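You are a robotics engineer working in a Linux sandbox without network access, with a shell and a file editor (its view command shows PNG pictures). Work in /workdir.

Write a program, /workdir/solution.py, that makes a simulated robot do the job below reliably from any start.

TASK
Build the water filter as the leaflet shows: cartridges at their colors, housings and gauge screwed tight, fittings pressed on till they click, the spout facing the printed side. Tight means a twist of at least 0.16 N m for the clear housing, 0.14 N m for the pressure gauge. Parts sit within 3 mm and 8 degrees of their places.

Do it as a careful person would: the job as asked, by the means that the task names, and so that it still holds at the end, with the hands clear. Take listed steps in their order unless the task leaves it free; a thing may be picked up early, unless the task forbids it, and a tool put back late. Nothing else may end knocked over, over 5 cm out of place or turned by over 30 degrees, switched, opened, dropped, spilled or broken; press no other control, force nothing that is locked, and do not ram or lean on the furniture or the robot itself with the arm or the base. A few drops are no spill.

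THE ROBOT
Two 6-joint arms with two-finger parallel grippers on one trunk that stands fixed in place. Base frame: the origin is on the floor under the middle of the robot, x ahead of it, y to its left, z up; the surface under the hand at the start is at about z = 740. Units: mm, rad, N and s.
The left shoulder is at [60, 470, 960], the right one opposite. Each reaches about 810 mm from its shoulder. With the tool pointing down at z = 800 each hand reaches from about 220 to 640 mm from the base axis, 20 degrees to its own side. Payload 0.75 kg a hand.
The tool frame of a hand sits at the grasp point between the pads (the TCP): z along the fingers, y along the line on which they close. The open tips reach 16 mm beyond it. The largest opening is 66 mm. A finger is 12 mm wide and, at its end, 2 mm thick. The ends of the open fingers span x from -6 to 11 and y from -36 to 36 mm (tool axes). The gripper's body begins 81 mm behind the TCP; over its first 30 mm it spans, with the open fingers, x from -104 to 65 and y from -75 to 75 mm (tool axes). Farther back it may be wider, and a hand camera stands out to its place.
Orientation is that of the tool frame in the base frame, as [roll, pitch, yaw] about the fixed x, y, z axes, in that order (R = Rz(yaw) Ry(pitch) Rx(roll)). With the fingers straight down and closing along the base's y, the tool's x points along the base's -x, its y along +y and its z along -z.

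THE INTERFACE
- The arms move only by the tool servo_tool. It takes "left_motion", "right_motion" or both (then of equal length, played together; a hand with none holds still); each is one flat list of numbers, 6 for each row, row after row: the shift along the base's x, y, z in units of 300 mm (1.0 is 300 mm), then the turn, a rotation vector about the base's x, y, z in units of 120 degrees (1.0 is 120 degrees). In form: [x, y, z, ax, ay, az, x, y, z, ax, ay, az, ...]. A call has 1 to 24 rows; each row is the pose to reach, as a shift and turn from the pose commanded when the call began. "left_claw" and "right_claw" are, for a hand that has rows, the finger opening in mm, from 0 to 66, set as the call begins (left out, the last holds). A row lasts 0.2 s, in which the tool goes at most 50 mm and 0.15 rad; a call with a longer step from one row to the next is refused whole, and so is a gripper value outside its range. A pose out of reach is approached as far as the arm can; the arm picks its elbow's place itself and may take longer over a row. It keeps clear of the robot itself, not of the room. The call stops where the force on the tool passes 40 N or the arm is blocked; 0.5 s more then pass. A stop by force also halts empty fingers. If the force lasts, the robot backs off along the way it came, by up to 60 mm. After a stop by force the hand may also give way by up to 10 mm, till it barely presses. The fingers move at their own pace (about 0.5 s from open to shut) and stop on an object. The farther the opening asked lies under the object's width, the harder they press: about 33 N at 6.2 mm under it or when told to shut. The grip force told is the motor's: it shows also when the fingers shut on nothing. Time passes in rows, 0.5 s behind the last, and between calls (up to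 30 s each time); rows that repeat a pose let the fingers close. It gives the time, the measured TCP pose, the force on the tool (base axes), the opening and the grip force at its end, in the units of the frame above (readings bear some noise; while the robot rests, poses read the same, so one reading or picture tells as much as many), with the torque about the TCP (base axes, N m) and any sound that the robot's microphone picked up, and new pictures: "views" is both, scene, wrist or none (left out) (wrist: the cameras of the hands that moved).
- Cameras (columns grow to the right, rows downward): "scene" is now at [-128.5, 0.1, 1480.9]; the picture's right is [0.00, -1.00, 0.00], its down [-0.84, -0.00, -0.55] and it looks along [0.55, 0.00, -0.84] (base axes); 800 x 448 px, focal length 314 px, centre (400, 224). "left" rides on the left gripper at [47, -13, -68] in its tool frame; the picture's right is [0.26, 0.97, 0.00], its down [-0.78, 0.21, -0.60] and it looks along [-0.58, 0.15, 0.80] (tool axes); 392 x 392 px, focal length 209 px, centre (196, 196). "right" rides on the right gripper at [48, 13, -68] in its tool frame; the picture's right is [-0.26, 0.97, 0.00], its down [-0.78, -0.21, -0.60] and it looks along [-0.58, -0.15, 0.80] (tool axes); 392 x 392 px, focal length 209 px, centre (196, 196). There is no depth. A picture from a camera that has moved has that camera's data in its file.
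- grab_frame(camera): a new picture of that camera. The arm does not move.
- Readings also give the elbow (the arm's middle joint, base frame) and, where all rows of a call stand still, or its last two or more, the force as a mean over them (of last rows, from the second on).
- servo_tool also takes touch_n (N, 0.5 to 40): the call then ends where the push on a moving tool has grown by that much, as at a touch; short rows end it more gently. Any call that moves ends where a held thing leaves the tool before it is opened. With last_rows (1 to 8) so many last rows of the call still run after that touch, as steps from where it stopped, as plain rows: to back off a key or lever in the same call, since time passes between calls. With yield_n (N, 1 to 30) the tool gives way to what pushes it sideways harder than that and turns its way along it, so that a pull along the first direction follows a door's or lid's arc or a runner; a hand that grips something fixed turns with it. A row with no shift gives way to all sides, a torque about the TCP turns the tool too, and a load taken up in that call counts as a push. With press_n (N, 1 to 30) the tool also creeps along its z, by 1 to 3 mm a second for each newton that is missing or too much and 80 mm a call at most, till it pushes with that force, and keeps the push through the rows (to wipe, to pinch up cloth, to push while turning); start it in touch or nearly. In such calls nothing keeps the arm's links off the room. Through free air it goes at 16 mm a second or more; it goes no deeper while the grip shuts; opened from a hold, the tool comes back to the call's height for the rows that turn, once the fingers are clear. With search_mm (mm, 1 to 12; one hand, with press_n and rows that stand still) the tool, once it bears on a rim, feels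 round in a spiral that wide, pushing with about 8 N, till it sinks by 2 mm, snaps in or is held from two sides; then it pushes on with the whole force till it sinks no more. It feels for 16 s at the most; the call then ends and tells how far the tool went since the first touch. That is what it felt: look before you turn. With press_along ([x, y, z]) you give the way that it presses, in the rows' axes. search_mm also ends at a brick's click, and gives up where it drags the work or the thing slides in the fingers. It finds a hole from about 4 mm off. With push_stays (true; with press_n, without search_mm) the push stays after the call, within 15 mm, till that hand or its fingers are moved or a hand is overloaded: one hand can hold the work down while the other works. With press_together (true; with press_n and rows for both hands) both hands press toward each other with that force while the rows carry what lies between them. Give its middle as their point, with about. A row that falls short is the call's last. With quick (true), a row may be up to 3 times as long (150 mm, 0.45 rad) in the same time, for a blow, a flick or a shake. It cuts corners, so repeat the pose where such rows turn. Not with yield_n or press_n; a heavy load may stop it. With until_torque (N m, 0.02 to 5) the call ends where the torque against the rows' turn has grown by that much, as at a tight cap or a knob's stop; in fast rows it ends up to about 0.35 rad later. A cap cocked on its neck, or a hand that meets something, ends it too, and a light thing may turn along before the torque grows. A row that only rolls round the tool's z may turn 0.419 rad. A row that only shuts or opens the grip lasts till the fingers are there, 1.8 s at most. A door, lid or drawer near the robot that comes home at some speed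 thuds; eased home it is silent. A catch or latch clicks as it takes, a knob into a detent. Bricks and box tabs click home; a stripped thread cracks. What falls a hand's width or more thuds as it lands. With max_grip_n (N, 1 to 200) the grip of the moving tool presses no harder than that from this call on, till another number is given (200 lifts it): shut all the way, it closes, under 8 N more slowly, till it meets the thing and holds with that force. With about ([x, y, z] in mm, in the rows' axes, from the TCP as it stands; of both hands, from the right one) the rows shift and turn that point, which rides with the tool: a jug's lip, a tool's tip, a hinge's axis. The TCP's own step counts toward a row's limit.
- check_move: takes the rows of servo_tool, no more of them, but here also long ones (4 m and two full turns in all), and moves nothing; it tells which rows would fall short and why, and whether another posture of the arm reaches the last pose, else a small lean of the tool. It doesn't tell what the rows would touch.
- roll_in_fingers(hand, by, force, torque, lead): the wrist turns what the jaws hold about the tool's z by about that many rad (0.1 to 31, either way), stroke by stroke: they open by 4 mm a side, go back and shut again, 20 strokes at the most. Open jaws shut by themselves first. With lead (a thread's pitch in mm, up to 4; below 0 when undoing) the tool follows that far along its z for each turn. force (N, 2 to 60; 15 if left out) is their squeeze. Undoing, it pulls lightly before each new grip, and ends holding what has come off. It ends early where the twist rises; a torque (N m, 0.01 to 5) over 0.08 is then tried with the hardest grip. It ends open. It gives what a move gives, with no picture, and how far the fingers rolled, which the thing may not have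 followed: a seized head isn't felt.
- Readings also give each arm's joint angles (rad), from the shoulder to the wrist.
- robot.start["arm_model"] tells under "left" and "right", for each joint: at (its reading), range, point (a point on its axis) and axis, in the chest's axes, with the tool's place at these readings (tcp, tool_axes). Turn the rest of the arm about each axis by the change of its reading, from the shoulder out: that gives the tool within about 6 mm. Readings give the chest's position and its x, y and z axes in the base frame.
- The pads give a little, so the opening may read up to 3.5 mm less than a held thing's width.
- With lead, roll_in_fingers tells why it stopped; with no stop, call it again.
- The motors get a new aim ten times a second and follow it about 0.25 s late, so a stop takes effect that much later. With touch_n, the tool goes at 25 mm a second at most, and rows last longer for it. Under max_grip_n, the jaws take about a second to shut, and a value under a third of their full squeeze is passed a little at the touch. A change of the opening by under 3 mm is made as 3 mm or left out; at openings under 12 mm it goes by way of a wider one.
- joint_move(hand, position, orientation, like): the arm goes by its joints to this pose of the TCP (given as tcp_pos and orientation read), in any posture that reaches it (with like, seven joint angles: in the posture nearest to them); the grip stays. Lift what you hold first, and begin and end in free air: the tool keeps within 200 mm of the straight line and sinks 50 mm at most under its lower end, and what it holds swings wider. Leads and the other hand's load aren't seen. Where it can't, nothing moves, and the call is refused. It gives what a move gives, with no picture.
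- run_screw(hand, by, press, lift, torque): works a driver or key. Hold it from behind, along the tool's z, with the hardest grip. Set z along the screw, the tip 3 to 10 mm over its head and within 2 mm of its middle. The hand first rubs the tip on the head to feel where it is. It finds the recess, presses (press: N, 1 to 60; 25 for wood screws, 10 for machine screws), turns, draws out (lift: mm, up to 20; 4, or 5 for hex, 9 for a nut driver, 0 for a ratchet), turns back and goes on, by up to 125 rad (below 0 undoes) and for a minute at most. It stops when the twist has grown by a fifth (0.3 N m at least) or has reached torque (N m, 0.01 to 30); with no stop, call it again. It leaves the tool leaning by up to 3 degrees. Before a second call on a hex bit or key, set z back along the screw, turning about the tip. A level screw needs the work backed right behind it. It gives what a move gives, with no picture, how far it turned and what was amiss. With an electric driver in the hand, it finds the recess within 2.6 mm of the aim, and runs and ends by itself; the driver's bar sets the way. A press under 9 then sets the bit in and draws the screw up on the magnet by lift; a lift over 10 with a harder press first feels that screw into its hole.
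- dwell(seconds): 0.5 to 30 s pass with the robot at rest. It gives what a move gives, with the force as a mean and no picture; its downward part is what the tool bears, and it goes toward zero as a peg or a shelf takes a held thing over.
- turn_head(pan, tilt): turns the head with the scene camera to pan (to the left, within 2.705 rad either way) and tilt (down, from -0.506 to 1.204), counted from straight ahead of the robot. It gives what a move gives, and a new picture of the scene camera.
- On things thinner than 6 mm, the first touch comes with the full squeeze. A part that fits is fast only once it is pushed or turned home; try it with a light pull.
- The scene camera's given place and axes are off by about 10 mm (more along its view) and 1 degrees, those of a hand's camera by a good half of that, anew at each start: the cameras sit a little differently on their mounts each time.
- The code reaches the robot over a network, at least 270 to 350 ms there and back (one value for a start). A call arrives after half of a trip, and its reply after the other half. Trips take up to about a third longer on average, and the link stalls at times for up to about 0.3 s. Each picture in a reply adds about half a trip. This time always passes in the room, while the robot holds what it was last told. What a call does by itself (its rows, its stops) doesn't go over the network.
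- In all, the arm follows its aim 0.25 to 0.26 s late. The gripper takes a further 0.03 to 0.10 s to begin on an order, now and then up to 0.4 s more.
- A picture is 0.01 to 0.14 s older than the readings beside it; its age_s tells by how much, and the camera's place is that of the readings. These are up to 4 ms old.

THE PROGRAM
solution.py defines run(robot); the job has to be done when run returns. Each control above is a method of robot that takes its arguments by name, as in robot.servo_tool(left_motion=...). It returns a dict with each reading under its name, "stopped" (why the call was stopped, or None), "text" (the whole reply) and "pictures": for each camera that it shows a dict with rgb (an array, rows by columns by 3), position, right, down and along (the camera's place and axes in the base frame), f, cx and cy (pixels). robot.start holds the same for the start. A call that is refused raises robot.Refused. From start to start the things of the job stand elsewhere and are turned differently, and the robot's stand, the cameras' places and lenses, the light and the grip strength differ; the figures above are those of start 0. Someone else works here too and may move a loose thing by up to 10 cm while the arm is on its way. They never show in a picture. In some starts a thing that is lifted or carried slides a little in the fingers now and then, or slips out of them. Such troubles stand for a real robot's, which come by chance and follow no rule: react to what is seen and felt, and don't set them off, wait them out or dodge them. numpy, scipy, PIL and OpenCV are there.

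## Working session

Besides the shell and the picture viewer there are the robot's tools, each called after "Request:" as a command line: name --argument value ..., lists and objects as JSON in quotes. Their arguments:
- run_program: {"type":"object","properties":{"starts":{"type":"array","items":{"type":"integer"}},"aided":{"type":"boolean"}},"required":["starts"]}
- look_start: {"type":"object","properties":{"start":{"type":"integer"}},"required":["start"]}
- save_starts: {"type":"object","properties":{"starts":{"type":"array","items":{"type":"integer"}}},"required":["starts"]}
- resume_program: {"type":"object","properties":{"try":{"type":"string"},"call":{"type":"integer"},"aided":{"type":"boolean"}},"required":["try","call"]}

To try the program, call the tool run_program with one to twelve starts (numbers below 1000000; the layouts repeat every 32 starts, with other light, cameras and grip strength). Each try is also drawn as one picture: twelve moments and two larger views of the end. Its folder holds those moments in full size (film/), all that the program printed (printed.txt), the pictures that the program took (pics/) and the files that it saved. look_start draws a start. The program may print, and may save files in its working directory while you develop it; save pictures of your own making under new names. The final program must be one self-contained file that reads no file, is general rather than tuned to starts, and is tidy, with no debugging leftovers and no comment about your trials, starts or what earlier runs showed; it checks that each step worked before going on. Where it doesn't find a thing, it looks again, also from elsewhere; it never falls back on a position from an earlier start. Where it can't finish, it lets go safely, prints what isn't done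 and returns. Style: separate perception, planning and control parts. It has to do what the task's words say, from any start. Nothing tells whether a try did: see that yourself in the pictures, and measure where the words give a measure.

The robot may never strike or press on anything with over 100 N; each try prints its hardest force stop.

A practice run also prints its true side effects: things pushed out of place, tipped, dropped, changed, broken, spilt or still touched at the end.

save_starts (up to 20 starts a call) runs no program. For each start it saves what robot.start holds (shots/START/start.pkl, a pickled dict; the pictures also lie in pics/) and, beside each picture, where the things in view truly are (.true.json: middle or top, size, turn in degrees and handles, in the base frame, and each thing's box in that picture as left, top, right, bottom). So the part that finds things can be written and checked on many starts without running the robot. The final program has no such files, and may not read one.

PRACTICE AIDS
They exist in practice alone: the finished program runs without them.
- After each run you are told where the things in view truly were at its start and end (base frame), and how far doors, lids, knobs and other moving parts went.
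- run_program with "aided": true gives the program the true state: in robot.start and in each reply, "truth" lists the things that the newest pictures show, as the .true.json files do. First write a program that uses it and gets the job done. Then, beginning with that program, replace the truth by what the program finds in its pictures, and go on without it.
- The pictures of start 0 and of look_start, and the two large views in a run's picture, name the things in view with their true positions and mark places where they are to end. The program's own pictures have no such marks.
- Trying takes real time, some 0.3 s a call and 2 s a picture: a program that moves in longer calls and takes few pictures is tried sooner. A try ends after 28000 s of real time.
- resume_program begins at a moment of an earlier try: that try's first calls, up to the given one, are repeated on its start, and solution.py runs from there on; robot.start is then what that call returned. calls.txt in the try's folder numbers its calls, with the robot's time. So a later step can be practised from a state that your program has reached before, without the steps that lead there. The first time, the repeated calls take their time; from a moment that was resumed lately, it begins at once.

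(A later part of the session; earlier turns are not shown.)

```bash
cd /workdir && cat src/50_job.py
```

```text
# ============================================================================================= job

PARKED = {hand: solve_arm(rot_z(side * 50 * DEG) @ pose(280, 0, 130) @ rot_y(np.pi)) for hand, side in zip(HANDS, (1, -1))}
SCREW_TORQUE = 0.36
# How deep a part has to be on before it is let go (mm), and how hard it is pushed to get there (N).
ENGAGEMENT = {SEAL: (5, 4), CAP: (2, 4), GAUGE: (4.5, 8), HOUSING: (98, 6), **{kind: (10, 6) for kind in CARTRIDGES}}
SCREW_GRIPS = {GAUGE: (PLATE_TOP + 37, 52.0), HOUSING: (PLATE_TOP + 125, MAX_OPENING)}


@dataclass
class Load:
    """A part in a hand, with its pose in the tool frame."""
    arm: Arm
    thing: Thing
    grasp: Grasp
    held: np.ndarray

    @property
    def pose(self):
        return self.arm.tool @ self.held

    @property
    def mouth(self):
        return self.held[:3, 3]

    def tool_for(self, part_pose):
        return part_pose @ inverse(self.held)

    def is_held(self):
        return -0.25 * self.grasp.width - 2 < self.arm.width - self.grasp.width < 4 and self.arm.width > 2.5


class Job:
    """Surveys the table, brings the base within reach and works through the leaflet, checking each step."""

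    def __init__(self, robot):
        self.link = Link(robot)
        self.world = World(robot.start)
        self.planner = Planner(self.world)
        self.arms = {hand: Arm(self.link, hand, self.world.calibration) for hand in HANDS}
        self.places = leaflet_steps()

    def run(self):
        if self.persist(self.survey, 3):
            self.persist(self.position_base, 5)
            for place in self.places:
                self.link.clicked = False
                if not self.persist(lambda: self.advance(place), 10) and place.part is None:
                    break
        self.recover()
        left = [str(place) for place in self.places if not place.done]
        print('Not done, or not surely: ' + ', '.join(left) if left else 'The filter is built.')

    def persist(self, step, mishaps):
        """Repeats a step until it tells that its aim is reached; False if that fails too often."""
        self.planner.restlessness = 0.0
        for _ in range(mishaps + 14):
            try:
                if step():
                    return True
            except TROUBLES as mishap:
                print('Mishap:', mishap)
                self.planner.restlessness += 0.5
                self.recover()
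                mishaps -= 1
                if not mishaps:
                    break
        return False

    def recover(self):
        """Lets go, draws both hands back and parks them."""
        for arm in self.arms.values():
            try:
                if not self.is_parked(arm):
                    arm.relax()
                    arm.open(min(arm.width + 12, MAX_OPENING))
                    arm.line(backed(arm.tool, 30))
            except TROUBLES as mishap:
                print('Could not draw back:', mishap)
            try:
                self.park(arm)
            except TROUBLES as mishap:
                print('Could not park:', mishap)

    # ---- getting about and looking

    def travel(self, arm, goal, opening=None, load=None):
        """Moves over everything to a posture, empty (setting the opening) or with a load."""
        if load is None:
            way = self.planner.route(arm.hand, arm.q, goal, self.planner.relief(), max(opening or 0, arm.width))
        else:
            way = self.planner.route(arm.hand, arm.q, goal, self.planner.relief(load.thing), arm.width,
                                     carry(load.held, load.thing.kind.skin))
        if way is None:
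            raise Mishap('there is no free way')
        arm.follow(way, claw=opening)

    @staticmethod
    def is_parked(arm):
        return np.abs(arm.q - PARKED[arm.hand]).max() < 0.1

    def park(self, arm):
        if not self.is_parked(arm):
            self.travel(arm, PARKED[arm.hand])
            arm.resync()

    def use(self, hand):
        """The arm of this hand, once the other is out of its way."""
        self.park(self.arms[HANDS[hand == HANDS[0]]])
        return self.arms[hand]

    def look(self, arm):
        return self.world.view(arm.photograph(), arm.hand)

    def look_from(self, hand, q):
        self.travel(self.use(hand), q, MAX_OPENING)
        return self.look(self.arms[hand])

    def views_of(self, point, distance, slant=0.0, count=1):
        """Pictures of a point from different sides; each is taken when it is asked for."""
        return (self.look_from(*outlook) for outlook in self.planner.outlooks(point, distance, slant, count))

    def look_at_base(self, arm):
        view = self.look(arm)
        if not self.world.find_base(view):
            raise Mishap('the base is not where it was')
        return view

    def overview(self):
        for arm in self.arms.values():
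            self.park(arm)
        view = self.world.view(self.link.overview(), 'scene')
        self.world.find_base(view)
        self.world.review(view)
        return view

    def survey(self):
        """Finds furniture, base and parts, and calibrates both arms by looking at the base."""
        world = self.world
        for arm in self.arms.values():
            self.park(arm)
        overview = self.link.overview()
        world.find_furniture(world.view(overview, 'scene'))
        if not world.find_base(world.view(overview, 'scene')):
            raise Mishap('the base is not in sight')
        world.review(world.view(overview, 'scene'))
        readings = {hand: [] for hand in HANDS}
        for hand in HANDS:
            for q in self.planner.calibration_postures(hand, self.planner.relief(), 6):
                self.travel(self.use(hand), q, MAX_OPENING)
                readings[hand].append(self.arms[hand].photograph())
        if min(world.calibrate(overview, readings).values()) < 4:
            raise Mishap('too few good views of the base')
        for thing in world.loose():
            thing.pose = None
        world.find_furniture(world.view(overview, 'scene'))
        world.review(world.view(overview, 'scene'))
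        for hand in HANDS:
            for reading in readings[hand]:
                world.inspect(world.view(reading, hand))
        return True

    def take_stock(self):
        """Checks where all loose parts are. While one is missing, the hands' cameras search the table, then the base."""
        world, overview = self.world, self.overview()
        self.confirm(overview)
        for side, (x, y) in product((1, -1), ((620, 380), (620, 110), (330, 110), (330, 380))):
            for view in self.views_of(np.array([x, side * y, TABLE_Z]), 320) if world.missing() else []:
                world.inspect(view)
                world.discover(view, (x, side * y), 260)
                self.confirm()
        for x in (-100, 0, 100):
            if world.missing() and world.tumbled:
                point = carry(world.base.pose, (x, 0, BOSS_TOP))
                views = list(filter(world.find_base, self.views_of(point, 250, 25 * DEG, 2)))
                for thing in world.missing() if len(views) > 1 else []:
                    world.identify(views, thing, point)
        if world.missing():
            world.refuted.clear()
            world.tumbled = True

    def confirm(self, overview=None):
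        """Looks closely at each part that has only been guessed; for a wrong guess the overview may offer another."""
        world = self.world
        for _ in range(3 + len(world.doubtful())):
            for thing in world.doubtful()[:1]:
                if not self.examine(thing):
                    world.disprove(thing)
                    if overview:
                        world.discover(overview, *WORK_AREA)
        for thing in world.doubtful():
            thing.pose = None

    def examine(self, thing):
        """Looks down on a part, from two sides if it may lie askew; tells whether it is there.

        The gauge is looked at aslant, as its dial hides its body from straight above.
        """
        world, point = self.world, carry(thing.pose, thing.kind.middle)
        slant = 25 * DEG if thing.kind is GAUGE else 15 * DEG * world.tumbled
        views = list(self.views_of(point, 260, slant, 1 + world.tumbled))
        if len(views) > 1:
            return world.identify(views, thing, point)
        if not views or not world.refine(views[0], thing, UNCONFIRMED):
            return False
        world.inspect(views[0])
        return True

    # ---- picking and putting

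    def plan(self, things, place, clearing):
        """The part that is easiest to move, and its move."""
        postures = {hand: arm.q for hand, arm in self.arms.items()}
        moves = [(thing, self.planner.transfer(thing, place, postures, clearing)) for thing in things]
        return min([item for item in moves if item[1] is not None], key=lambda item: item[1].cost, default=(None, None))

    def scout(self, thing, move):
        """Looks at a part from near where the hand is to take it; failing that, from above."""
        world = self.world
        lookout = self.planner.lookout(move.hand, thing.pose @ move.turn @ move.grasp.tool, thing)
        if lookout is not None:
            view = self.look_from(move.hand, lookout)
            if world.refine(view, thing, thing.doubt) or world.refine(view, thing, 60):
                return world.inspect(view)
        if not self.examine(thing):
            thing.pose = None
            raise Mishap(f'the {thing.kind.name} is not where it was')

    def close_on(self, arm, T, grasp):
        """Goes in from hovering and grips; gives the pose aimed at, which is higher if the fingertips touch down early."""
        arm.settle(raised(backed(T, HOVER), 4), PAD, 1.0, 4)
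        arm.line(raised(T, 4), 6)
        left = arm.glide(T, PAD)
        if left > 4:
            raise Mishap('the fingers met something')
        T = raised(T, left + 2) if left > 0.6 else T
        arm.settle(T, PAD, 0.9, 3)
        arm.grip(grasp.force)
        return T

    def pick(self, thing, move):
        """Takes a part. The last look from hovering can be a poor one; after several mishaps, the scouting has to do."""
        arm, grasp, before = self.use(move.hand), move.grasp, thing.pose
        self.travel(arm, arm.posture(raised(backed(before @ move.turn @ grasp.tool, HOVER), 4)), grasp.opening)
        there = self.world.refine(self.look(arm), thing, 5) or self.planner.restlessness >= 1
        if not there or (np.abs(between(before, thing.pose)) > np.repeat((12, 0.25), 3)).any():
            thing.doubt = UNCONFIRMED
            raise Mishap(f'the {thing.kind.name} is not where it was')
        T = self.close_on(arm, thing.pose @ move.turn @ grasp.tool, grasp)
        off = between(arm.tool @ pose(*PAD), T @ pose(*PAD)) * (1, 0, 1, 0, 1, not thing.kind.round)
        load = Load(arm, thing, grasp, pose(*PAD) @ twist(off) @ pose(*-PAD) @ inverse(grasp.tool))
        if not load.is_held():
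            thing.doubt = UNCONFIRMED
            raise Mishap(f'the fingers missed the {thing.kind.name}')
        return load

    @staticmethod
    def draw_out(load):
        """Draws a part out from under the edge of the robot's platform, so that it can be lifted."""
        way = CLEAR_OF_PLATFORM - carry(load.pose, load.thing.kind.vertices)[:, 0].min()
        if way > 0:
            load.arm.line(pose(way, 0, 3) @ load.arm.tool, 5)

    def check_load(self, load, view):
        """Makes sure that the part is still held, and measures how it sits in the fingers if the view shows that."""
        if not load.is_held():
            raise Mishap(f'the {load.thing.kind.name} slipped away')
        load.thing.pose = load.pose
        fit = self.world.measure_held(view, load.thing, load.arm.tool @ pose(*PAD))
        if fit is not None:
            load.thing.pose, load.held = fit.pose, inverse(load.arm.tool) @ fit.pose

    def put_down(self, load, target, rest):
        arm, thing = load.arm, load.thing
        self.travel(arm, arm.posture(raised(load.tool_for(target), 20)), load=load)
        self.check_load(load, self.look(arm))
        T = load.tool_for(target)
        arm.line(raised(T, 6), 5)
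        arm.settle(raised(T, 6), PAD, 1.2, 4)
        arm.glide(raised(T, -2), PAD, 2.5, 3)
        spot = load.pose @ inverse(thing.kind.rests[rest])
        thing.pose, thing.rest, thing.doubt = on_table(*spot[:2, 3], heading(spot)) @ thing.kind.rests[rest], rest, 5.0
        self.let_go(arm, load.grasp.opening)

    @staticmethod
    def let_go(arm, opening):
        arm.relax()
        arm.open(opening)
        arm.line(backed(arm.tool, HOVER), 8)

    def shift(self, things, place, clearing=None, depth=2):
        """Moves one of the parts one step toward its place, or else something that keeps the hands from them."""
        thing, move = self.plan(things, place, clearing)
        if move is not None:
            self.scout(thing, move)
            thing, move = self.plan([thing], place, clearing)
        if move is None:
            for thing in things if depth else []:
                obstacle, base = self.planner.obstacle(thing), clearing.base if clearing else self.world.base.pose
                if obstacle is not None:
                    area = [(drum(170, 0, 1, 'mask'), thing.spot)] + (clearing.pieces if clearing else built(base, self.places))
                    return self.shift([obstacle], self.place_of(obstacle), Clearing(area, base), depth - 1)
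            for thing in things:
                thing.doubt = UNCONFIRMED
            raise Mishap(f'no hand can take the {place.kind.name}')
        load = self.pick(thing, move)
        try:
            self.draw_out(load)
            if move.rest is None:
                self.insert(load, place, inverse(self.world.base.pose @ place.mount(place.release)) @ move.target)
            else:
                self.put_down(load, move.target, move.rest)
        except TROUBLES:
            if thing.mount is None:
                self.get_rid_of(load)
            raise

    def get_rid_of(self, load):
        """After a mishap, puts down what the hand still holds; a part that is not put down has to be looked for."""
        arm, thing = load.arm, load.thing
        for _ in range(3):
            refuge = load.is_held() and self.planner.refuge(arm.hand, arm.q, thing, load.held, load.grasp.opening)
            try:
                if refuge:
                    return self.put_down(load, *refuge)
            except TROUBLES as mishap:
                print('Mishap:', mishap)
                self.planner.restlessness += 0.5
        thing.pose, self.world.tumbled = None, True

    # ---- the base

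    def position_base(self):
        """Drags the base to where the hands can work on it and makes room around it; tells whether all stands well."""
        self.take_stock()
        drags = ((way, blockers, self.planner.base_grasp(way, blockers)) for way, blockers in self.planner.base_drags(self.places))
        way, blockers, hold = next((drag for drag in drags if drag[2] is not None), ([self.world.base.pose], [], None))
        blockers += self.planner.hemmed_in(way[-1], self.places)
        if blockers:
            area = [(BASE.solids[0], T) for T in way] + built(way[-1], self.places)
            self.shift(blockers[:1], self.place_of(blockers[0]), Clearing(area, way[-1]))
        elif hold is not None:
            self.drag(way, *hold)
        return hold is None and not blockers

    def place_of(self, thing):
        return next(place for place in self.places if place.kind is thing.kind and place.part is None)

    def drag(self, way, hand, grasp):
        world, arm = self.world, self.use(hand)
        self.travel(arm, arm.posture(raised(backed(world.base.pose @ grasp.tool, HOVER), 4)), MAX_OPENING)
        self.look_at_base(arm)
        if length(between(way[0], world.base.pose)[:2]) > 10:
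            raise Mishap('the base is not where it was')
        self.close_on(arm, world.base.pose @ grasp.tool, grasp)
        held = inverse(arm.tool) @ world.base.pose
        if abs(arm.width - grasp.width) > 5:
            raise Mishap('the fingers missed the base')
        try:
            arm.haul([blend(A, B, share) @ inverse(held) for A, B in zip(way, way[1:]) for share in (0.5, 1)])
        finally:
            world.move_base(8, 5, arm.tool @ held)
        self.let_go(arm, MAX_OPENING)

    # ---- building

    def advance(self, place):
        """Does the next thing that the place needs; tells whether it is done."""
        place.fixed |= place.fixing == 'press' and self.link.clicked
        if place.part is None:
            self.fetch(place)
        elif not place.seen:
            self.verify(place)
        elif place.kind is SPOUT and not (place.pressed and abs(place.turn_left) < 3 * DEG):
            self.true_up(place)
        elif place.fixing == 'press':
            self.press_with_fingertips(place)
        else:
            self.screw(place)
        return place.done

    def fetch(self, place):
        """Moves a part toward its place; one that is caught askew comes first."""
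        self.take_stock()
        things = self.world.loose(place.kind)
        if not things:
            raise Mishap(f'no {place.kind.name} is in sight')
        self.shift([thing for thing in things if thing.rest is None] or things, place)

    def opening_of(self, place, view=None):
        """The pose of a part that just meets its place; a cartridge that it goes over is measured first."""
        T = self.world.base.pose @ place.mount(place.entry)
        if place.kind in (CAP, HOUSING):
            under = next(other for other in self.places if other.xy == place.xy and other.kind in CARTRIDGES)
            T[:2, 3] = self.world.centre_of(view if place.kind is CAP else None, under)[:2]
        return T

    def insert(self, load, place, turn):
        """Brings the part onto its port or post, presses a fitting on, and lets go."""
        arm = load.arm
        self.travel(arm, arm.posture(raised(load.tool_for(self.opening_of(place) @ turn), 15)), load=load)
        for offset in ((0, 0), (0, 0), (0, 0), (1.3, 0), (0, 1.3), (-1.3, 0), (0, -1.3)):
            T = pose(*offset) @ load.tool_for(self.opening_of(place, self.look_with(load)) @ turn)
            if length(arm.error(T, load.mouth)[:2]) > 12:
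                self.travel(arm, arm.posture(raised(T, 15)), load=load)
            elif self.engage(load, place, turn, T):
                break
        else:
            raise Mishap(f'the {place} does not go on')
        for _ in range(3):
            twisted = between(load.pose, self.world.base.pose @ place.seat)[5]
            if place.kind is ELBOW and abs(twisted) > 2.5 * DEG and not self.link.clicked:
                self.swivel(arm, load.held, twisted)
                self.look_with(load, engaged=True)
        place.part, load.thing.mount = load.thing, place.seat
        self.world.move_base(0, 0)
        if place.fixing == 'press' and place.kind is not SPOUT:
            self.press(arm, load.mouth, 30, 32)
        self.let_go(arm, load.grasp.opening)

    @staticmethod
    def swivel(arm, held, turn):
        """Turns a part that stands loose on its port; `held` is its pose in the tool frame."""
        way = arm.tool @ held @ rot_z(turn * np.linspace(0.2, 1, 5)) @ inverse(held)
        if abs(turn) > 6 * DEG:
            arm.follow([arm.posture(T) for T in way])
        arm.settle(way[-1], held[:3, 3], 0.4, 5)

    def true_up(self, place):
        """Grips the spout, which stands loose on its port, and turns it; once it faces nearly right, tries to press it on."""
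        world, found = self.world, self.planner.swivelling(place)
        if found is None:
            raise Mishap(f'no hand reaches the {place}')
        arm, grasp, mount, turn = self.use(found[0]), *found[1:]
        self.travel(arm, arm.posture(raised(backed(world.base.pose @ mount @ grasp.tool, HOVER), 4)), grasp.opening)
        self.look_at_base(arm)
        place.seen, held = False, inverse(grasp.tool)
        self.close_on(arm, world.base.pose @ mount @ grasp.tool, grasp)
        self.swivel(arm, held, turn)
        if abs(place.turn_left) <= 6 * DEG and not place.pressed:
            place.pressed = True
            self.press(arm, held[:3, 3], 30, 32, 3)
        self.let_go(arm, grasp.opening)

    def engage(self, load, place, turn, T):
        """Lowers the part, which meets its place with the tool at T. If it does not go on, lifts it and gives False."""
        arm, (depth, push) = load.arm, ENGAGEMENT.get(place.kind, (6, 9))
        arm.line(raised(T, 12), 5)
        arm.settle(raised(T, 12), load.mouth, 1.5, 3)
        if arm.enter(T, load.mouth, 4, push) < 2:
            if place.release < place.entry - 4:
                T = load.tool_for(self.world.base.pose @ place.mount(place.release) @ turn)
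                arm.glide(T, load.mouth, 5 if place.kind is HOUSING else 3, push)
            if self.link.clicked:
                return True
            self.look_with(load, engaged=True)
            if load.pose[2, 3] < TABLE_Z + place.entry - depth:
                return True
        arm.line(raised(arm.tool, max(0, place.entry + TABLE_Z + 15 - load.pose[2, 3])), 6)
        return False

    def look_with(self, load, engaged=False):
        """Measures the base, and the part in the hand. With the part engaged, the camera may be too near to find the base."""
        load.thing.pose = load.pose
        view = self.look(load.arm)
        if not self.world.find_base(view) and not engaged:
            raise Mishap('the base is not where it was')
        self.check_load(load, view)
        return view

    def verify(self, place):
        """Makes sure by sight that the part sits on its place. If it is seen askew or elsewhere, it is loose again."""
        world, thing, views = self.world, place.part, []
        at_hand = [self.look(arm) for arm in self.arms.values() if not self.is_parked(arm) and place.kind is not SPOUT]
        point = carry(world.base.pose @ place.seat, thing.kind.middle)
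        for view in filter(world.find_base, chain(at_hand, self.views_of(point, 200, 35 * DEG, 2))):
            place.seen = world.sits(view, place)
            if place.seen:
                return
            views.append(view)
        if len(views) > 1 and not place.fixed:
            thing.pose, thing.mount, world.tumbled = None, None, True
            if not world.caught(views[-2:], place):
                self.take_stock()
            if thing.pose is not None:
                place.part = None
        if place.part is not None:
            world.seat(place)
        raise Mishap(f'the {place} does not sit well')

    def press(self, arm, point, most, most_read=np.inf, most_slide=8.0):
        """Pushes down ever harder until it clicks, or the hand slides. A leaning hand pushes a little along itself.

        The soft wrist gives way meanwhile; that is steered against, as it would turn the part.
        """
        q, start, steering = arm.q, arm.tool, np.zeros(6)
        for force in np.arange(6, most + 1, 3):
            error = arm.error(start, point)
            if self.link.clicked or length(error[:3]) > most_slide or length(arm.read('ft_force')) > most_read:
                break
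            steering[3:] += np.linalg.solve(jacobian(q)[3:, 3:], error[3:])
            try:
                arm.send([arm.strain(q, force * np.r_[0.4 * start[:2, 2], -1], point) + steering] * 2)
            except Overload:
                break

    def press_with_fingertips(self, place):
        thing, (tools, opening) = place.part, pushes_of(place.kind)
        found = self.planner.best_way(thing.pose @ tools[:, None], opening, self.planner.relief(thing), lean_weight=3.0)
        if found is None:
            raise Mishap(f'no hand reaches the {place}')
        arm, tool = self.use(found[0]), tools[found[1]]
        self.travel(arm, arm.posture(raised(backed(thing.pose @ tool, HOVER), 8)), opening)
        self.look_at_base(arm)
        T = thing.pose @ tool
        arm.settle(raised(backed(T, HOVER), 8), FINGERTIP, 1.0, 4)
        arm.line(raised(T, 8), 6)
        arm.settle(raised(T, 8), FINGERTIP, 1.0, 4)
        place.seen = False
        arm.open(0.6 * opening)
        arm.enter(T, FINGERTIP, 6, 4)
        self.press(arm, FINGERTIP, 39)
        arm.relax()
        arm.open(opening)
        arm.line(raised(arm.tool, 4))
        arm.line(backed(arm.tool, HOVER), 8)
        if not self.link.clicked:
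            raise Mishap(f'the {place} does not click')

    def screw(self, place):
        """Turns the part on, stroke by stroke, until it is tight."""
        world, thing = self.world, place.part
        height, opening = SCREW_GRIPS[thing.kind]
        found = self.planner.screwing(carry(world.base.pose, (*place.xy, height)), opening, self.planner.relief(thing))
        if found is None:
            raise Mishap(f'no hand can turn the {place}')
        arm, first, last = self.use(found[0]), *found[1:]

        def stance(z, roll):
            return np.r_[arm.posture(pose(*carry(world.base.pose, (*place.xy, z))) @ rot_y(np.pi))[:5], roll]

        def bear_down(force):
            arm.send([arm.strain(stance(arm.tool[2, 3] - TABLE_Z, arm.q[5]), (0, 0, -force), TCP)])

        self.travel(arm, stance(height + HOVER, first), opening)
        self.look_at_base(arm)
        T = world.calibration.tool(arm.hand, stance(height, first))
        arm.settle(raised(T, HOVER), TCP, 1.0, 4)
        place.seen = False
        arm.line(T, 6)
        for _ in range(int(5.5 * 2 * np.pi / (last - first)) + 2):
            arm.settle(T, TCP)
            arm.grip(20)
            if abs(arm.width - 2 * thing.kind.radius) > 5:
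                raise Mishap(f'the fingers missed the {place}')
            while arm.q[5] < last - 0.1:
                bear_down(3)
                if not arm.roll(min(60 * DEG, last - arm.q[5]), 0.15, until_torque=0.15):
                    bear_down(8)
                    place.fixed = self.tighten(arm)
                    if place.fixed:
                        arm.open(opening)
                        arm.line(raised(T @ rot_z(arm.q[5] - first), HOVER), 8)
                        return
            arm.relax()
            arm.open(opening)
            arm.roll(first - arm.command[5], 0.39)
        raise Mishap(f'the {place} does not get tight')

    @staticmethod
    def tighten(arm):
        """Raises the twist well over what counts as tight; False if the part just turns on."""
        start = arm.q[5]
        arm.grip(200)
        while arm.twisting() < SCREW_TORQUE and arm.q[5] < min(start + 20 * DEG, JOINT_HIGH[5] - 4 * DEG):
            arm.roll((SCREW_TORQUE - arm.twisting()) / STIFFNESS[5] + 0.4 * DEG, 0.02)
        return arm.twisting() > 0.75 * SCREW_TORQUE


def run(robot):
    Job(robot).run()
```

```bash
cd /workdir && cat src/30_space.py src/32_planner.py
```

```text
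# ======================================================================================== planning

HOVER = 40.0
CLEAR_OF_PLATFORM = 197.0
CLEAR_OF_ARCH = range(-105, 106, 15)
BODY_POINTS = surface_points(HAND_BODY, 20)
APPROACH_POINTS = surface_points(HAND_BODY + [solid.moved(pose(z=-HOVER)) for solid in HAND_BODY], 22)
ROBOT_BULK = [(box((-300, 190), (-700, 700), (765, 838), 'mask'), np.eye(4))] + [
    (drum(105, -130, 60, 'mask'), SHOULDER[hand]) for hand in HANDS]


@cache
def finger_points(opening):
    tips, roots = finger_solids(opening)[:2], finger_solids(opening)[2:]
    return np.vstack([tips[0].vertices[:4], tips[1].vertices[:4], surface_points(tips, 8), surface_points(roots, 16)])


class Relief:
    """Height map of everything that the hands must keep off."""
    CELL, CORNER, SHAPE = 2.0, np.array([-100.0, -950.0]), (650, 950)

    def __init__(self, pieces):
        self.heights = np.zeros(self.SHAPE, np.float32)
        self._grown = {}
        for solid, T in [*pieces, *ROBOT_BULK]:
            cells = self.cells(carry(T, solid.vertices))
            low = cells.min(0)
            inside = np.zeros(cells.max(0) - low + 1, np.uint8)
            cv2.fillConvexPoly(inside, cv2.convexHull((cells - low)[:, ::-1].astype(np.int32)), 1)
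            cells = np.argwhere(inside) + low
            planes = solid.planes @ inverse(T)
            roofs = planes[planes[:, 2] > 0.25]
            tops = (-(roofs[:, 3] + (cells * self.CELL + self.CORNER) @ roofs[:, :2].T) / roofs[:, 2]).min(1)
            np.maximum.at(self.heights, tuple(cells.T), tops)

    def cells(self, points):
        return np.rint((points[..., :2] - self.CORNER) / self.CELL).astype(np.int32).clip(0, np.subtract(self.SHAPE, 1))

    def grown(self, margin):
        if margin not in self._grown:
            disc = cv2.getStructuringElement(cv2.MORPH_ELLIPSE, (2 * int(margin / self.CELL) + 1,) * 2)
            self._grown[margin] = cv2.dilate(self.heights, disc) + min(margin, 25)
        return self._grown[margin]

    def clear(self, points, margin, floor=0.0):
        """Whether all points (last but one axis) keep the margin from things, and `floor` from the table.

        Slanted fingertips fit into the gap between the table and the robot's platform.
        """
        cells, x, z = self.cells(points), points[..., 0], points[..., 2]
        in_gap = (x < CLEAR_OF_PLATFORM) & (z < 762 + 2 * (x - 181).clip(0))
        return (z > np.maximum(self.grown(margin)[cells[..., 0], cells[..., 1]] * ~in_gap, TABLE_Z + floor)).all(-1)

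    def room(self, T, opening):
        """For each tool pose: 0 if the hand would touch on its way in, 1 if it just fits, up to 3 if it has plenty of room."""
        grades = np.zeros(len(T), int)
        for first in range(0, len(T), 500):
            batch = T[first:first + 500].astype(np.float32)
            fingers, body = carry(batch, finger_points(round(opening))), carry(batch, APPROACH_POINTS)
            fits = self.clear(fingers, 2.5, 1.2) & self.clear(body, 8, 6)
            grades[first:first + 500] = fits * (1 + self.clear(fingers, 8) * 1 + self.clear(body, 22, 14))
        return grades


def posture_cost(q):
    """How poorly the arm works in these postures; infinite beyond its limits and near its singular ones."""
    shoulder, elbow, wrist = q[..., 1], q[..., 2], q[..., 4]
    usable = ((q > JOINT_LOW + 0.1) & (q < JOINT_HIGH - (0.1, 0.025, 0.35, 0.1, 0.1, 0.1))).all(-1) & (elbow > 0.48) & (wrist > 0.33)
    cost = (3 * (0.95 - elbow).clip(0) ** 2 + 2 * (0.7 - wrist).clip(0) ** 2 + (wrist - 1.7).clip(0)
            + 15 * (shoulder - 1.1).clip(0) + 0.2 * q[..., 3] ** 2 + 0.02 * q[..., 5] ** 2)
    return np.where(usable, cost, np.inf)


def lean(T):
    """The angle between the fingers and straight down."""
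    return np.arccos((-T[..., 2, 2]).clip(-1, 1))


def swivelled(T, angle):
    """Tool poses turned about the vertical through their pads."""
    pads = pose(*np.moveaxis(carry(T, PAD), -1, 0))
    return pads @ rot_z(angle) @ inverse(pads) @ T if angle else T


@dataclass(eq=False)
class Grasp:
    """A way to hold a part: the tool's pose in the part's frame, and whether it serves to put the part in place."""
    tool: np.ndarray
    width: float
    opening: float
    force: float
    final: bool


def spares_hand(kind, tool):
    """Whether the part stays clear of the hand's body when the tool is at this pose in the part's frame."""
    points = np.c_[carry(inverse(tool), kind.skin), np.ones(len(kind.skin))]
    return all((points @ solid.planes.T).max(1).min() > 5 for solid in HAND_BODY)


def pinches(kind, site, width, tilts, final=(-20, 45), floor=None, force=200.0, spare=8.0):
    """Grasps that close along the y axis of `site` and tilt about it. `floor` is a surface under the fingertips."""
    grasps = []
    for tilt in tilts:
        reach = 5.4 * np.cos(tilt * DEG) + 4.9 * abs(np.sin(tilt * DEG))
        rise = 0 if floor is None else max(0, floor + 1.8 + reach - site[2, 3])
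        tool = site @ pose(z=rise) @ rot_y(np.pi - tilt * DEG) @ pose(*-PAD)
        if spares_hand(kind, tool):
            grasps.append(Grasp(tool, width, min(width + 2 * spare, MAX_OPENING), force,
                                final is not None and final[0] <= tilt <= final[1]))
    return grasps


@cache
def grasps_of(kind):
    upright, any_tilt, sides = (-50, -45, -40, -35, *range(-30, 61, 10)), range(-170, 181, 10), (0, np.pi)
    if kind is SEAL:
        return (pinches(kind, pose(z=5), 30, upright, floor=0, force=5)
                + pinches(kind, pose(z=4), 30, [tilt for tilt in any_tilt if 60 < abs(tilt) < 150], None, force=5))
    if kind is CAP:
        return pinches(kind, pose(z=13), 22, upright, floor=9) + pinches(kind, pose(z=3.5), 47, any_tilt, None)
    if kind is HOUSING:
        return (pinches(kind, pose(z=119), 57.6, any_tilt, (-5, 25))
                + [grasp for z in (92, 62, 32, 9) for grasp in pinches(kind, pose(z=z), 56.5, any_tilt, None)])
    if kind is BASE:
        return [grasp for post in POSTS for turn in np.arange(0, 360, 15) * DEG
                for grasp in pinches(kind, pose(*post, 35) @ rot_z(turn), 46, range(0, 51, 10), floor=PLATE_TOP + 1.5)]
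    if kind is ELBOW:
        return [grasp for side in sides for grasp in
                pinches(kind, pose(z=20.7) @ rot_z(side), 21.2, upright)
                + pinches(kind, pose(z=14.8) @ rot_x(side + np.pi / 2), 29.7, any_tilt, None)
                + [grasp for roll in (-9 * DEG, 9 * DEG) for grasp in
                   pinches(kind, rot_z(roll) @ pose(8.6, 0, 20.7) @ rot_z(side + np.pi / 2), 38.4, any_tilt, None)]]
    if kind is SPOUT:
        tilts = [sign * tilt for sign in (-1, 1) for tilt in (45, 50, 55, 70, 85, 100, 115)]
        return [grasp for turn in CLEAR_OF_ARCH for grasp in
                pinches(kind, pose(z=16) @ rot_z(turn * DEG), 34, tilts if abs(turn) >= 75 else (45, 50), (40, 55), spare=11)]
    high, low, width = {GAUGE: (26, 8, 19.4), RED_CAP: (12, 7, 20), KNOB: (14, 8, 31.6)}.get(kind, (72, 45, 39.6))
    return (pinches(kind, pose(z=high), 2 * kind.radius, sorted({*upright, *any_tilt}))
            + pinches(kind, pose(z=low), width, [tilt for tilt in any_tilt if abs(tilt) > 35], None))


@cache
def pushes_of(kind):
    """Tool poses (part's frame) to push a fitting down with the fingertips, and the opening to come in with.

    Leaning fingers push with their rear corners; on the spout's hub they stand on both sides of the tube.
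    """
    top, opening, behind = (HUB_TOP + 1, 24.0, 3.0) if kind is SPOUT else (kind.height, 0.0, 0.0)
    tools = [pose(z=top) @ rot_z(turn * DEG) @ pose(-behind) @ rot_y(np.pi - tilt * DEG) @ pose(*-FINGERTIP) @ pose(-4.9 * (tilt > 0))
             for turn in (CLEAR_OF_ARCH if kind is SPOUT else range(0, 360, 15)) for tilt in (0, 10, 20, 30, 45, 50, 55)]
    return np.array([tool for tool in tools if spares_hand(kind, tool)]), opening


MOST_WRIST_BEND = 2.12


@dataclass
class Move:
    """One pick and place. `turn` picks one of the part's poses that are alike; `rest` is None if it goes on the base."""
    hand: str
    grasp: Grasp
    turn: np.ndarray
    target: np.ndarray
    rest: int
    cost: float


@dataclass
class Clearing:
    """An area that a part is to be put out of, marked by pieces, and the pose that the base is going to have."""
    pieces: list
    base: np.ndarray


def built(base, places):
    """The pieces of a base at this pose that carries the parts of these places."""
    return [(solid, base) for solid in BASE.solids] + [
        (solid, base @ place.mount(place.lodge)) for place in places for solid in place.kind.solids]


class Planner:
    """Chooses hands, grasps, resting spots and ways. `restlessness` blurs the costs, so that what failed is not repeated."""
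    REGRASP_COST = 2.5

    def __init__(self, world):
        self.world, self.calibration = world, world.calibration
        self.dice, self.restlessness = np.random.default_rng(0), 0.0

    def relief(self, *without):
        return Relief(self.world.pieces(without))

    def pose_costs(self, hand, T, opening, relief, rise=25.0, lean_weight=1.0):
        """The cost of working with the tool at each pose, which is entered from `rise` above."""
        flat = T.reshape(-1, 4, 4)
        costs = np.where(lean(flat) < 95 * DEG, lean_weight * (lean(flat) / 0.8) ** 2 + (flat[:, 2, 1] / 0.4) ** 2, np.inf)
        for height, back in ((0, 0), (rise, 0), (4, HOVER)):
            alive = np.flatnonzero(np.isfinite(costs))
            costs[alive] += posture_cost(self.calibration.joints(hand, raised(backed(flat[alive], back), height))) / 3
        alive = np.flatnonzero(np.isfinite(costs))
        costs[alive] += np.array([np.inf, 1.2, 0.5, 0])[relief.room(flat[alive], opening)]
        costs += self.restlessness * (self.dice.random() + self.dice.random(len(costs)))
        return costs.reshape(T.shape[:-2])

    def grasp_costs(self, kind, poses, relief, skew=0.0, **options):
        """Costs for part poses of any shape, with two more axes: hand and grasp."""
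        return np.stack([np.stack([self.pose_costs(hand, swivelled(poses @ grasp.tool, skew), grasp.opening, relief, **options)
                                   for grasp in grasps_of(kind)], -1) for hand in HANDS], -2)

    def pick_costs(self, thing, relief):
        """The grasp costs of a loose part, and how much askew the fingers have to close on it if they can't do so squarely."""
        poses = raised(thing.pose, 3.0 * (thing.rest is None)) @ thing.kind.turns
        for skews in ([0.0], [-20 * DEG, 20 * DEG]):
            best = min(((self.grasp_costs(thing.kind, poses, relief, skew), skew) for skew in skews), key=lambda item: item[0].min())
            if np.isfinite(best[0]).any():
                break
        return best

    def free_spots(self, kind, rest, relief):
        """Spots on the table with room for a part, spread out and at all turns, and the cost of their crowding."""
        outline = carry(kind.rests[rest], kind.vertices).astype(np.float32)
        outline = outline[ConvexHull(outline[:, :2]).vertices]
        outline = np.linspace(outline, np.roll(outline, 1, 0), 4, endpoint=False).reshape(-1, 3)
        outline = outline[np.unique(np.round(outline[:, :2] / 15), axis=0, return_index=True)[1]]
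        grid = np.array(list(product(np.arange(250, 680, 15.0), np.arange(-600, 601, 15.0))))
        gaps = cv2.distanceTransform((relief.heights == 0).astype(np.uint8), cv2.DIST_L2, 5) * relief.CELL
        spots, rooms = [], []
        for yaw in np.linspace(0, 2 * np.pi, 18 if len(kind.yaws(kind.rests[rest])) > 1 else 1, endpoint=False):
            points = carry(on_table(*grid.T, yaw), np.vstack([outline, outline / 2]))
            room = gaps[tuple(np.moveaxis(relief.cells(points), -1, 0))].min(1) * self.world.lies_on_table(points, 30).all(1)
            while room.max() > 22:
                x, y = grid[room.argmax()]
                spots.append(on_table(x, y, yaw))
                rooms.append(room.max())
                room[length(grid - (x, y)) < 0.25 * abs(y) + 35] = 0
        return np.reshape(spots, (-1, 4, 4)), (1 - np.array(rooms) / 70).clip(0)

    def resting_costs(self, kind, rest, relief):
        """Poses to put a part down in (spot, alike) and the costs of holding it there."""
        spots, crowding = self.free_spots(kind, rest, relief)
        states = kind.alike(spots @ kind.rests[rest], 24 if rest == 0 else 4)
        wobble = 8.0 * (kind is SPOUT and rest == 0)
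        return states, self.grasp_costs(kind, states, relief) + crowding.reshape(-1, 1, 1, 1) + wobble

    def transfer(self, thing, place, postures, clearing=None):
        """The first move of the cheapest way to get a part to its place, by way of the table where that is better.

        With a clearing, that move has to end on the table, outside of it. A part that has tumbled is set upright first.
        """
        kind, grasps, turns, around = thing.kind, grasps_of(thing.kind), thing.kind.turns, self.relief(thing)
        picks, skew = self.pick_costs(thing, around)
        if np.isinf(picks).all():
            return None
        for h, hand in enumerate(HANDS):
            q = self.calibration.joints(hand, thing.pose @ turns[:, None] @ np.array([grasp.tool for grasp in grasps]))
            picks[:, h] += 0.05 * np.nan_to_num(np.abs(q - postures[hand])[..., 3:].sum(-1))
        seats = kind.alike((clearing.base if clearing else self.world.base.pose) @ place.mount(place.release))
        inserts = self.grasp_costs(kind, seats, Relief([]) if clearing else around, lean_weight=4.0,
                                   rise=place.entry - place.release + 20)
        inserts[..., [not grasp.final for grasp in grasps]] = np.inf
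        usual = thing.rest in range(kind.usual)
        onward, by_table, tables = inserts.min(0), np.full(inserts.shape[1:], np.inf), []
        options = [(onward, seats[inserts.argmin(0)], None)] if usual and not (clearing or skew) else []
        relief = Relief(self.world.pieces([thing]) + clearing.pieces) if clearing else around
        for rest in range(kind.usual if usual else len(kind.rests)):
            if options and min((picks.min(0) + ends).min() for ends, _, _ in options) < (9 if rest else self.REGRASP_COST):
                break
            tables.append(self.resting_costs(kind, rest, relief))
            for table_rest, (states, costs) in [*enumerate(tables)] * 3:
                if len(states):
                    worth = (costs + (onward if table_rest < kind.usual else by_table)).min((1, 2, 3), keepdims=True)
                    puts = (costs + worth.clip(0, 30 if clearing else np.inf) + self.REGRASP_COST).reshape(-1, *onward.shape)
                    options.append((puts.min(0), states.reshape(-1, 4, 4)[puts.argmin(0)], table_rest))
                    onward, by_table = np.minimum(onward, puts.min(0)), np.minimum(by_table, puts.min(0))
        totals = picks.min(0) + np.reshape([ends for ends, _, _ in options], (-1, *onward.shape))
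< truncated lines 278-294 >
...None]
            costs += 10 * (rest >= kind.usual)
            options += [(costs[k], states[k], rest) for k in zip(*np.nonzero(np.isfinite(costs)))]
        for _, target, rest in sorted(options, key=lambda item: item[0])[:20]:
            goal = self.calibration.joints(hand, raised(target, 20) @ inverse(held))
            if self.route(hand, start, goal, relief, opening, carry(held, kind.skin)) is not None:
                return target, rest
        return None

    def can_take(self, thing, relief):
        return np.isfinite(self.pick_costs(thing, relief)[0]).any()

    def hemmed_in(self, base, places):
        """The loose parts that the base, standing at this pose, would keep the hands from when their turn comes."""
        last = {place.kind: k for k, place in enumerate(places)}
        return [thing for thing in self.world.loose() if length(thing.pose[:2, 3] - base[:2, 3]) < 380
                and not self.can_take(thing, Relief(self.world.leaflet.pieces + built(base, places[:last[thing.kind]])))]

    def obstacle(self, thing):
        """A loose part whose removal would let a hand get at the thing, or help to; None if there is none."""
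        near = sorted((other for other in self.world.loose() if other is not thing),
                      key=lambda other: length(other.pose[:2, 3] - thing.pose[:2, 3]))[:6]
        for count in range(1, len(near) + 1):
            if self.can_take(thing, self.relief(thing, *near[:count])):
                return near[count - 1]
        return None

    def best_way(self, ways, opening, relief, **options):
        """Of ways (each a series of tool poses) the one that suits best: the hand and the way's number, or None."""
        costs = np.array([self.pose_costs(hand, ways, opening, relief, **options).sum(1) for hand in HANDS])
        h, k = np.unravel_index(costs.argmin(), costs.shape)
        return (HANDS[h], k) if np.isfinite(costs[h, k]) else None

    def swivelling(self, place):
        """The hand and grasp to turn the spout on its port, its pose on the base, and the turn that there is room for."""
        grasps = [replace(grasp, tool=rot_z(offset * DEG) @ grasp.tool)
                  for grasp in grasps_of(SPOUT) if grasp.final for offset in (-5, 0, 5)]
        mount, tools = place.seat @ rot_z(-place.turn_left), np.array([[grasp.tool] for grasp in grasps])
        for most in np.array([30, 12, 6, 3]) * DEG:
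            turn = np.clip(place.turn_left, -most, most)
            found = self.best_way(self.world.base.pose @ mount @ rot_z(np.array([0, turn])) @ tools,
                                  grasps[0].opening, self.relief(place.part))
            if found is not None:
                return found[0], grasps[found[1]], mount, turn
        return None

    def screwing(self, head, opening, relief):
        """The hand, and the range of its last joint, to turn a part whose head is at this point (tool straight down)."""
        best = (0, None)
        for hand in HANDS:
            q = np.tile(self.calibration.joints(hand, pose(*head) @ rot_y(np.pi)), (31, 1))
            q[:, 5] = np.linspace(-150, 150, 31) * DEG
            if np.isfinite(posture_cost(q[15])):
                free = relief.room(self.calibration.tool(hand, q), opening) > 0
                edges = np.flatnonzero(np.diff(np.r_[0, free, 0])).reshape(-1, 2)
                for first, end in edges[np.diff(edges)[:, 0] > 6]:
                    best = max(best, (end - first + 10 / (1 + posture_cost(q[15])), (hand, q[first, 5], q[end - 1, 5])),
                               key=lambda item: item[0])
        return best[1]

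    # ---- ways

    def lifted(self, hand, q, height, radius):
        """Postures from q straight up by `height`, drawn in where the arm would get too stretched, then to `radius`."""
        T, shoulder = self.calibration.tool(hand, q), self.calibration.shoulder(hand)[:3, 3]
        wrist = T[:3, 3] - HAND_LENGTH * T[:3, 2] - shoulder
        rises = np.r_[np.arange(12, min(height, 40), 12), np.arange(45, height, 30), height]
        radii = np.minimum(length(wrist[:2]), np.sqrt(max(597, length(wrist)) ** 2 - (wrist[2] + rises) ** 2))
        rises, radii = np.r_[rises, height], np.r_[radii, min(radii[-1], radius)]
        shifts = np.outer(radii / length(wrist[:2]) - 1, wrist[:2])
        way = np.vstack([q, self.calibration.joints(hand, pose(*shifts.T, rises) @ T)])
        way[:, 4] = way[:, 4].clip(None, max(q[4], MOST_WRIST_BEND))
        return way

    def route(self, hand, start, goal, relief, opening, load=None):
        """Postures that lead from start to goal over all things; `load` are points of a held part (tool frame)."""
        points = np.vstack([finger_points(round(opening)), BODY_POINTS] + ([] if load is None else [load]))
        lowest = [carry(self.calibration.tool(hand, q), points)[:, 2].min() for q in (start, goal)]
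        far = length(forward(start)[:2, 3] - forward(goal)[:2, 3]) > 150
        heights = np.roll(np.arange(30, 280, 30), -3 * far)
        for margin, radius, cruise in product((25, 12), (600, 430, 300), TABLE_Z + heights):
            up, down = (self.lifted(hand, q, max(cruise - z, 0), radius) for q, z in zip((start, goal), lowest))
            across = np.linspace(up[-1], down[-1], 30)
            if not ((across > JOINT_LOW) & (across < JOINT_HIGH)).all() or np.vstack([up, down])[:, 4].min() < 0.25:
                continue
            ends = np.vstack([np.r_[np.linspace(way[-2], way[-1], 8), way[way[:, 4] == MOST_WRIST_BEND]] for way in (up, down)])
            if (relief.clear(carry(self.calibration.tool(hand, across), points), margin, margin).all()
                    and relief.clear(carry(self.calibration.tool(hand, ends), points), margin / 2).all()):
                way = np.vstack([up, up[-1:], down[-1:], down[::-1]])
                return way[np.r_[True, length(np.diff(way, axis=0)) > 1e-4]][1:]
        return None

    def lookout(self, hand, work, thing):
        """A posture near the working pose from which the hand's camera sees the thing well, from above."""
        best, mount, relief = (-np.inf, None), self.calibration.mount(hand), self.relief()
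        points = carry(thing.pose, thing.kind.skin)
        top = max(points[:, 2].max(), TABLE_Z + thing.kind.height * (thing.doubt >= UNCONFIRMED))
        for swing, back, rise in product((0, 25, 50), (55, 90, 130), (0, 25, 50, 90)):
            T = raised(backed(work @ rot_y(-swing * DEG), back), rise)
            q = self.calibration.joints(hand, T)
            seen, sight = carry(inverse(T @ mount), points), points.mean(0) - (T @ mount)[:3, 3]
            above = carry(T, finger_points(MAX_OPENING))[:, 2].min() > top + 12
            if above and np.isfinite(posture_cost(q)) and relief.room(T[None], MAX_OPENING)[0] > 1:
                score = (np.mean((np.abs(seen[:, :2]) < 0.85 * seen[:, 2:]).all(1)) - (back + rise + swing) / 600
                         + min(-sight[2] / length(sight), 0.85) + self.restlessness * self.dice.random() / 2)
                best = max(best, (score, q), key=lambda item: item[0])
        return best[1]

    def viewpoints(self, hand, point, relief, distances=(260, 420), count=1200):
        """Safe postures, high over the table, from which the hand's camera looks at a point."""
        dice, mount = np.random.default_rng(1), self.calibration.mount(hand)
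        offset = point - SHOULDER[hand][:3, 3]
        T = (rot_z(np.arctan2(offset[1], offset[0]) + dice.uniform(-1, 1, count))
             @ rot_y(np.pi - dice.uniform(0, 0.9, count)) @ rot_z(dice.uniform(-2.8, 2.8, count)))
        sight = carry(T @ mount, (0, 0.22, 1)) - (T @ mount)[:, :3, 3]
        T = pose(*(point - sight * dice.uniform(*distances, (count, 1)) - (T @ mount)[:, :3, 3]).T) @ T
        q = self.calibration.joints(hand, T)
        points = carry(T, np.vstack([finger_points(MAX_OPENING), BODY_POINTS])[::3])
        return q[(posture_cost(q) < 1.5) & (sight[:, 2] < -0.65) & relief.clear(points, 40, 165)]

    def outlooks(self, point, distance, slant=0.0, count=1):
        """Hands and postures that see a point from different sides, about that far off and that much from the vertical."""
        relief = self.relief()
        options = [(hand, q) for hand in HANDS for q in self.viewpoints(hand, point, relief, (0.8 * distance, 1.6 * distance))]
        if not options:
            return []
        rays = np.array([self.calibration.camera(hand, q)[:3, 3] for hand, q in options]) - point
        sights = rays / length(rays)[:, None]
        hidden = ~relief.clear(point + sights[:, None, None] * np.arange(15, 200, 5)[:, None, None], 4)
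        costs = (np.abs(np.arccos(sights[:, 2]) - slant) + np.abs(length(rays) / distance - 1) + hidden.sum(1) / 5
                 + [length(SHOULDER[hand][:3, 3] - point) / 1000 for hand, _ in options]
                 + self.restlessness * self.dice.random(len(options)) / 2)
        chosen = []
        for _ in range(count):
            k = costs.argmin()
            chosen.append(options[k])
            costs += 3 * (1 - length(sights - sights[k]) / 0.8).clip(0)
        return chosen

    def calibration_postures(self, hand, relief, count):
        """Views of the base that together tell most about the arm's errors."""
        candidates = self.viewpoints(hand, carry(self.calibration.base, (0, 0, PLATE_TOP)), relief)[:120]
        weights = [self.calibration.sensitivity(lambda: self.calibration.camera(hand, q)) / np.repeat((0.5, 0.003), 3)[:, None]
                   for q in candidates]
        covariance, chosen = np.diag(Calibration.PRIOR ** 2), []
        for _ in range(min(count, len(candidates))):
            k = np.argmax([np.linalg.det(np.eye(6) + A @ covariance @ A.T) for A in weights])
            A = weights[k]
            covariance = covariance - covariance @ A.T @ np.linalg.solve(np.eye(6) + A @ covariance @ A.T, A @ covariance)
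            chosen.append(candidates[k])
        return sorted(chosen, key=lambda q: q[5])

    # ---- where the base should stand

    def base_costs(self, bases, places):
        """How hard the open steps would be with the base at each of these poses."""
        total = np.zeros(len(bases))
        for place in places:
            at = carry(bases, (*place.xy, 0))
            total += ((290 - at[:, 0]).clip(0) / 20) ** 2
            total += ((110 - np.abs(carry(inverse(self.world.leaflet.pose), at)[:, 0])).clip(0) / 40) ** 2
            if place.kind is SPOUT:
                tools = [rot_z(turn * DEG) @ grasp.tool for grasp in grasps_of(SPOUT) for turn in (-8, 0, 8)
                         if grasp.final and grasp.tool[1, 2] < 0 and abs(grasp.tool[0, 2]) < 0.01]
                poses, relief = bases[:, None] @ place.mount(place.release) @ tools, Relief(self.world.leaflet.pieces)
                total += 2 * np.min([self.pose_costs(hand, poses, 56, relief, 40, 0) for hand in HANDS], (0, 2)).clip(0, 25)
                continue
            sources = [thing.pose[:2, 3] for thing in self.world.loose(place.kind)]
            upright = 520 if place.kind is HOUSING else 545
            limit = upright + {HOUSING: 42, GAUGE: 25}.get(place.kind, 130)
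            costs = []
            for hand in HANDS:
                shoulder = SHOULDER[hand][:2, 3]
                reach = length(at[:, :2] - shoulder)
                relay = np.mean([np.clip((length(source - shoulder) - 580) / 60, 0, 2.5) for source in sources] or [0])
                costs.append(((reach - upright + 15).clip(0) / 60) ** 2 + relay * (1 if place.kind.usual == 1 else 0.4)
                             + (reach > limit) * (15 + (reach - limit) / 10))
            total += np.min(costs, 0)
        corners = carry(bases, [(x, y, 0) for x in (-150, 150) for y in (-68, 68)])
        return np.where((self.world.lies_on_table(corners, 12) & (corners[..., 0] > 215)).all(1), total, 1e4)

    def base_drags(self, places):
        """Ways to drag the base to a better place: (poses on the way, parts that are in the way), best first."""
        base, shifts = self.calibration.base, np.arange(-260, 261, 20.0)
        steps = np.array(list(product(shifts, shifts, np.arange(-120, 121, 10) * DEG)))
        pivot = carry(base, (*POSTS[1], 0))

        def dragged(step):
            return pose(*pivot) @ pose(step[..., 0], step[..., 1]) @ rot_z(step[..., 2]) @ pose(*-pivot) @ base

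        gains = min(self.base_costs(base[None], places)[0], 300) - self.base_costs(dragged(steps), places) - (
            3 + length(steps[:, :2]) / 100 + 1.5 * np.abs(steps[:, 2]))
        things = self.world.loose() + [self.world.leaflet]
        skins = [carry(thing.pose, thing.kind.skin) for thing in things]
        skins = [skin[skin[:, 2] < skin[:, 2].min() + 80][:, :3] for skin in skins]
        skins = [skin[np.unique(np.round(skin[:, :2] / 10), axis=0, return_index=True)[1]] for skin in skins]
        firsts = np.cumsum([0] + [len(skin) for skin in skins[:-1]])
        points = np.vstack(skins)
        needed = np.minimum(base_gaps(base[None], points)[0] - 3, 18)
        ranked = []
        for k in np.argsort(-gains)[:2500]:
            if gains[k] <= max([0] + sorted(item[0] for item in ranked)[-40:-39]):
                break
            way = dragged(steps[k] * np.linspace(0, 1, 9)[:, None])
            hit = np.add.reduceat((base_gaps(way, points) < needed).any(0), firsts) > 0
            blockers = [thing for thing, flag in zip(things, hit) if flag]
            if not hit[-1] and gains[k] > 3 * len(blockers):
                ranked.append((gains[k] - 3 * len(blockers), way, blockers))
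        return [item[1:] for item in sorted(ranked, key=lambda item: -item[0])[:40]]

    def base_grasp(self, way, without):
        """The hand and grasp to drag the base along these poses, or None."""
        grasps = grasps_of(BASE)
        tools = np.array([grasp.tool for grasp in grasps])
        here, around = self.relief(*without), self.relief(self.world.base, *without)
        costs = np.array([self.pose_costs(hand, way[0] @ tools, MAX_OPENING, here) for hand in HANDS])
        costs += np.abs(carry(tools, PAD)[:, 0]) / 40
        for h, hand in enumerate(HANDS):
            alive = np.flatnonzero(np.isfinite(costs[h]))
            poses = way[::2, None] @ tools[alive]
            q = np.nan_to_num(self.calibration.joints(hand, poses))
            costs[h, alive] += self.pose_costs(hand, poses, MAX_OPENING, around).mean(0) + 6 * (1.05 - q[..., 2].min(0)).clip(0)
            costs[h, alive[(np.abs(np.diff(q, axis=0)) > 1).any((0, 2))]] = np.inf
        h, g = np.unravel_index(costs.argmin(), costs.shape)
        return (HANDS[h], grasps[g]) if np.isfinite(costs[h, g]) else None


def base_gaps(bases, points):
    """Distances of points from the base plate, for each of its poses."""
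    beyond = np.abs(carry(inverse(bases), points)[..., :2]) - (150, 68)
    return length(beyond.clip(0)) + beyond.max(-1).clip(None, 0)
```

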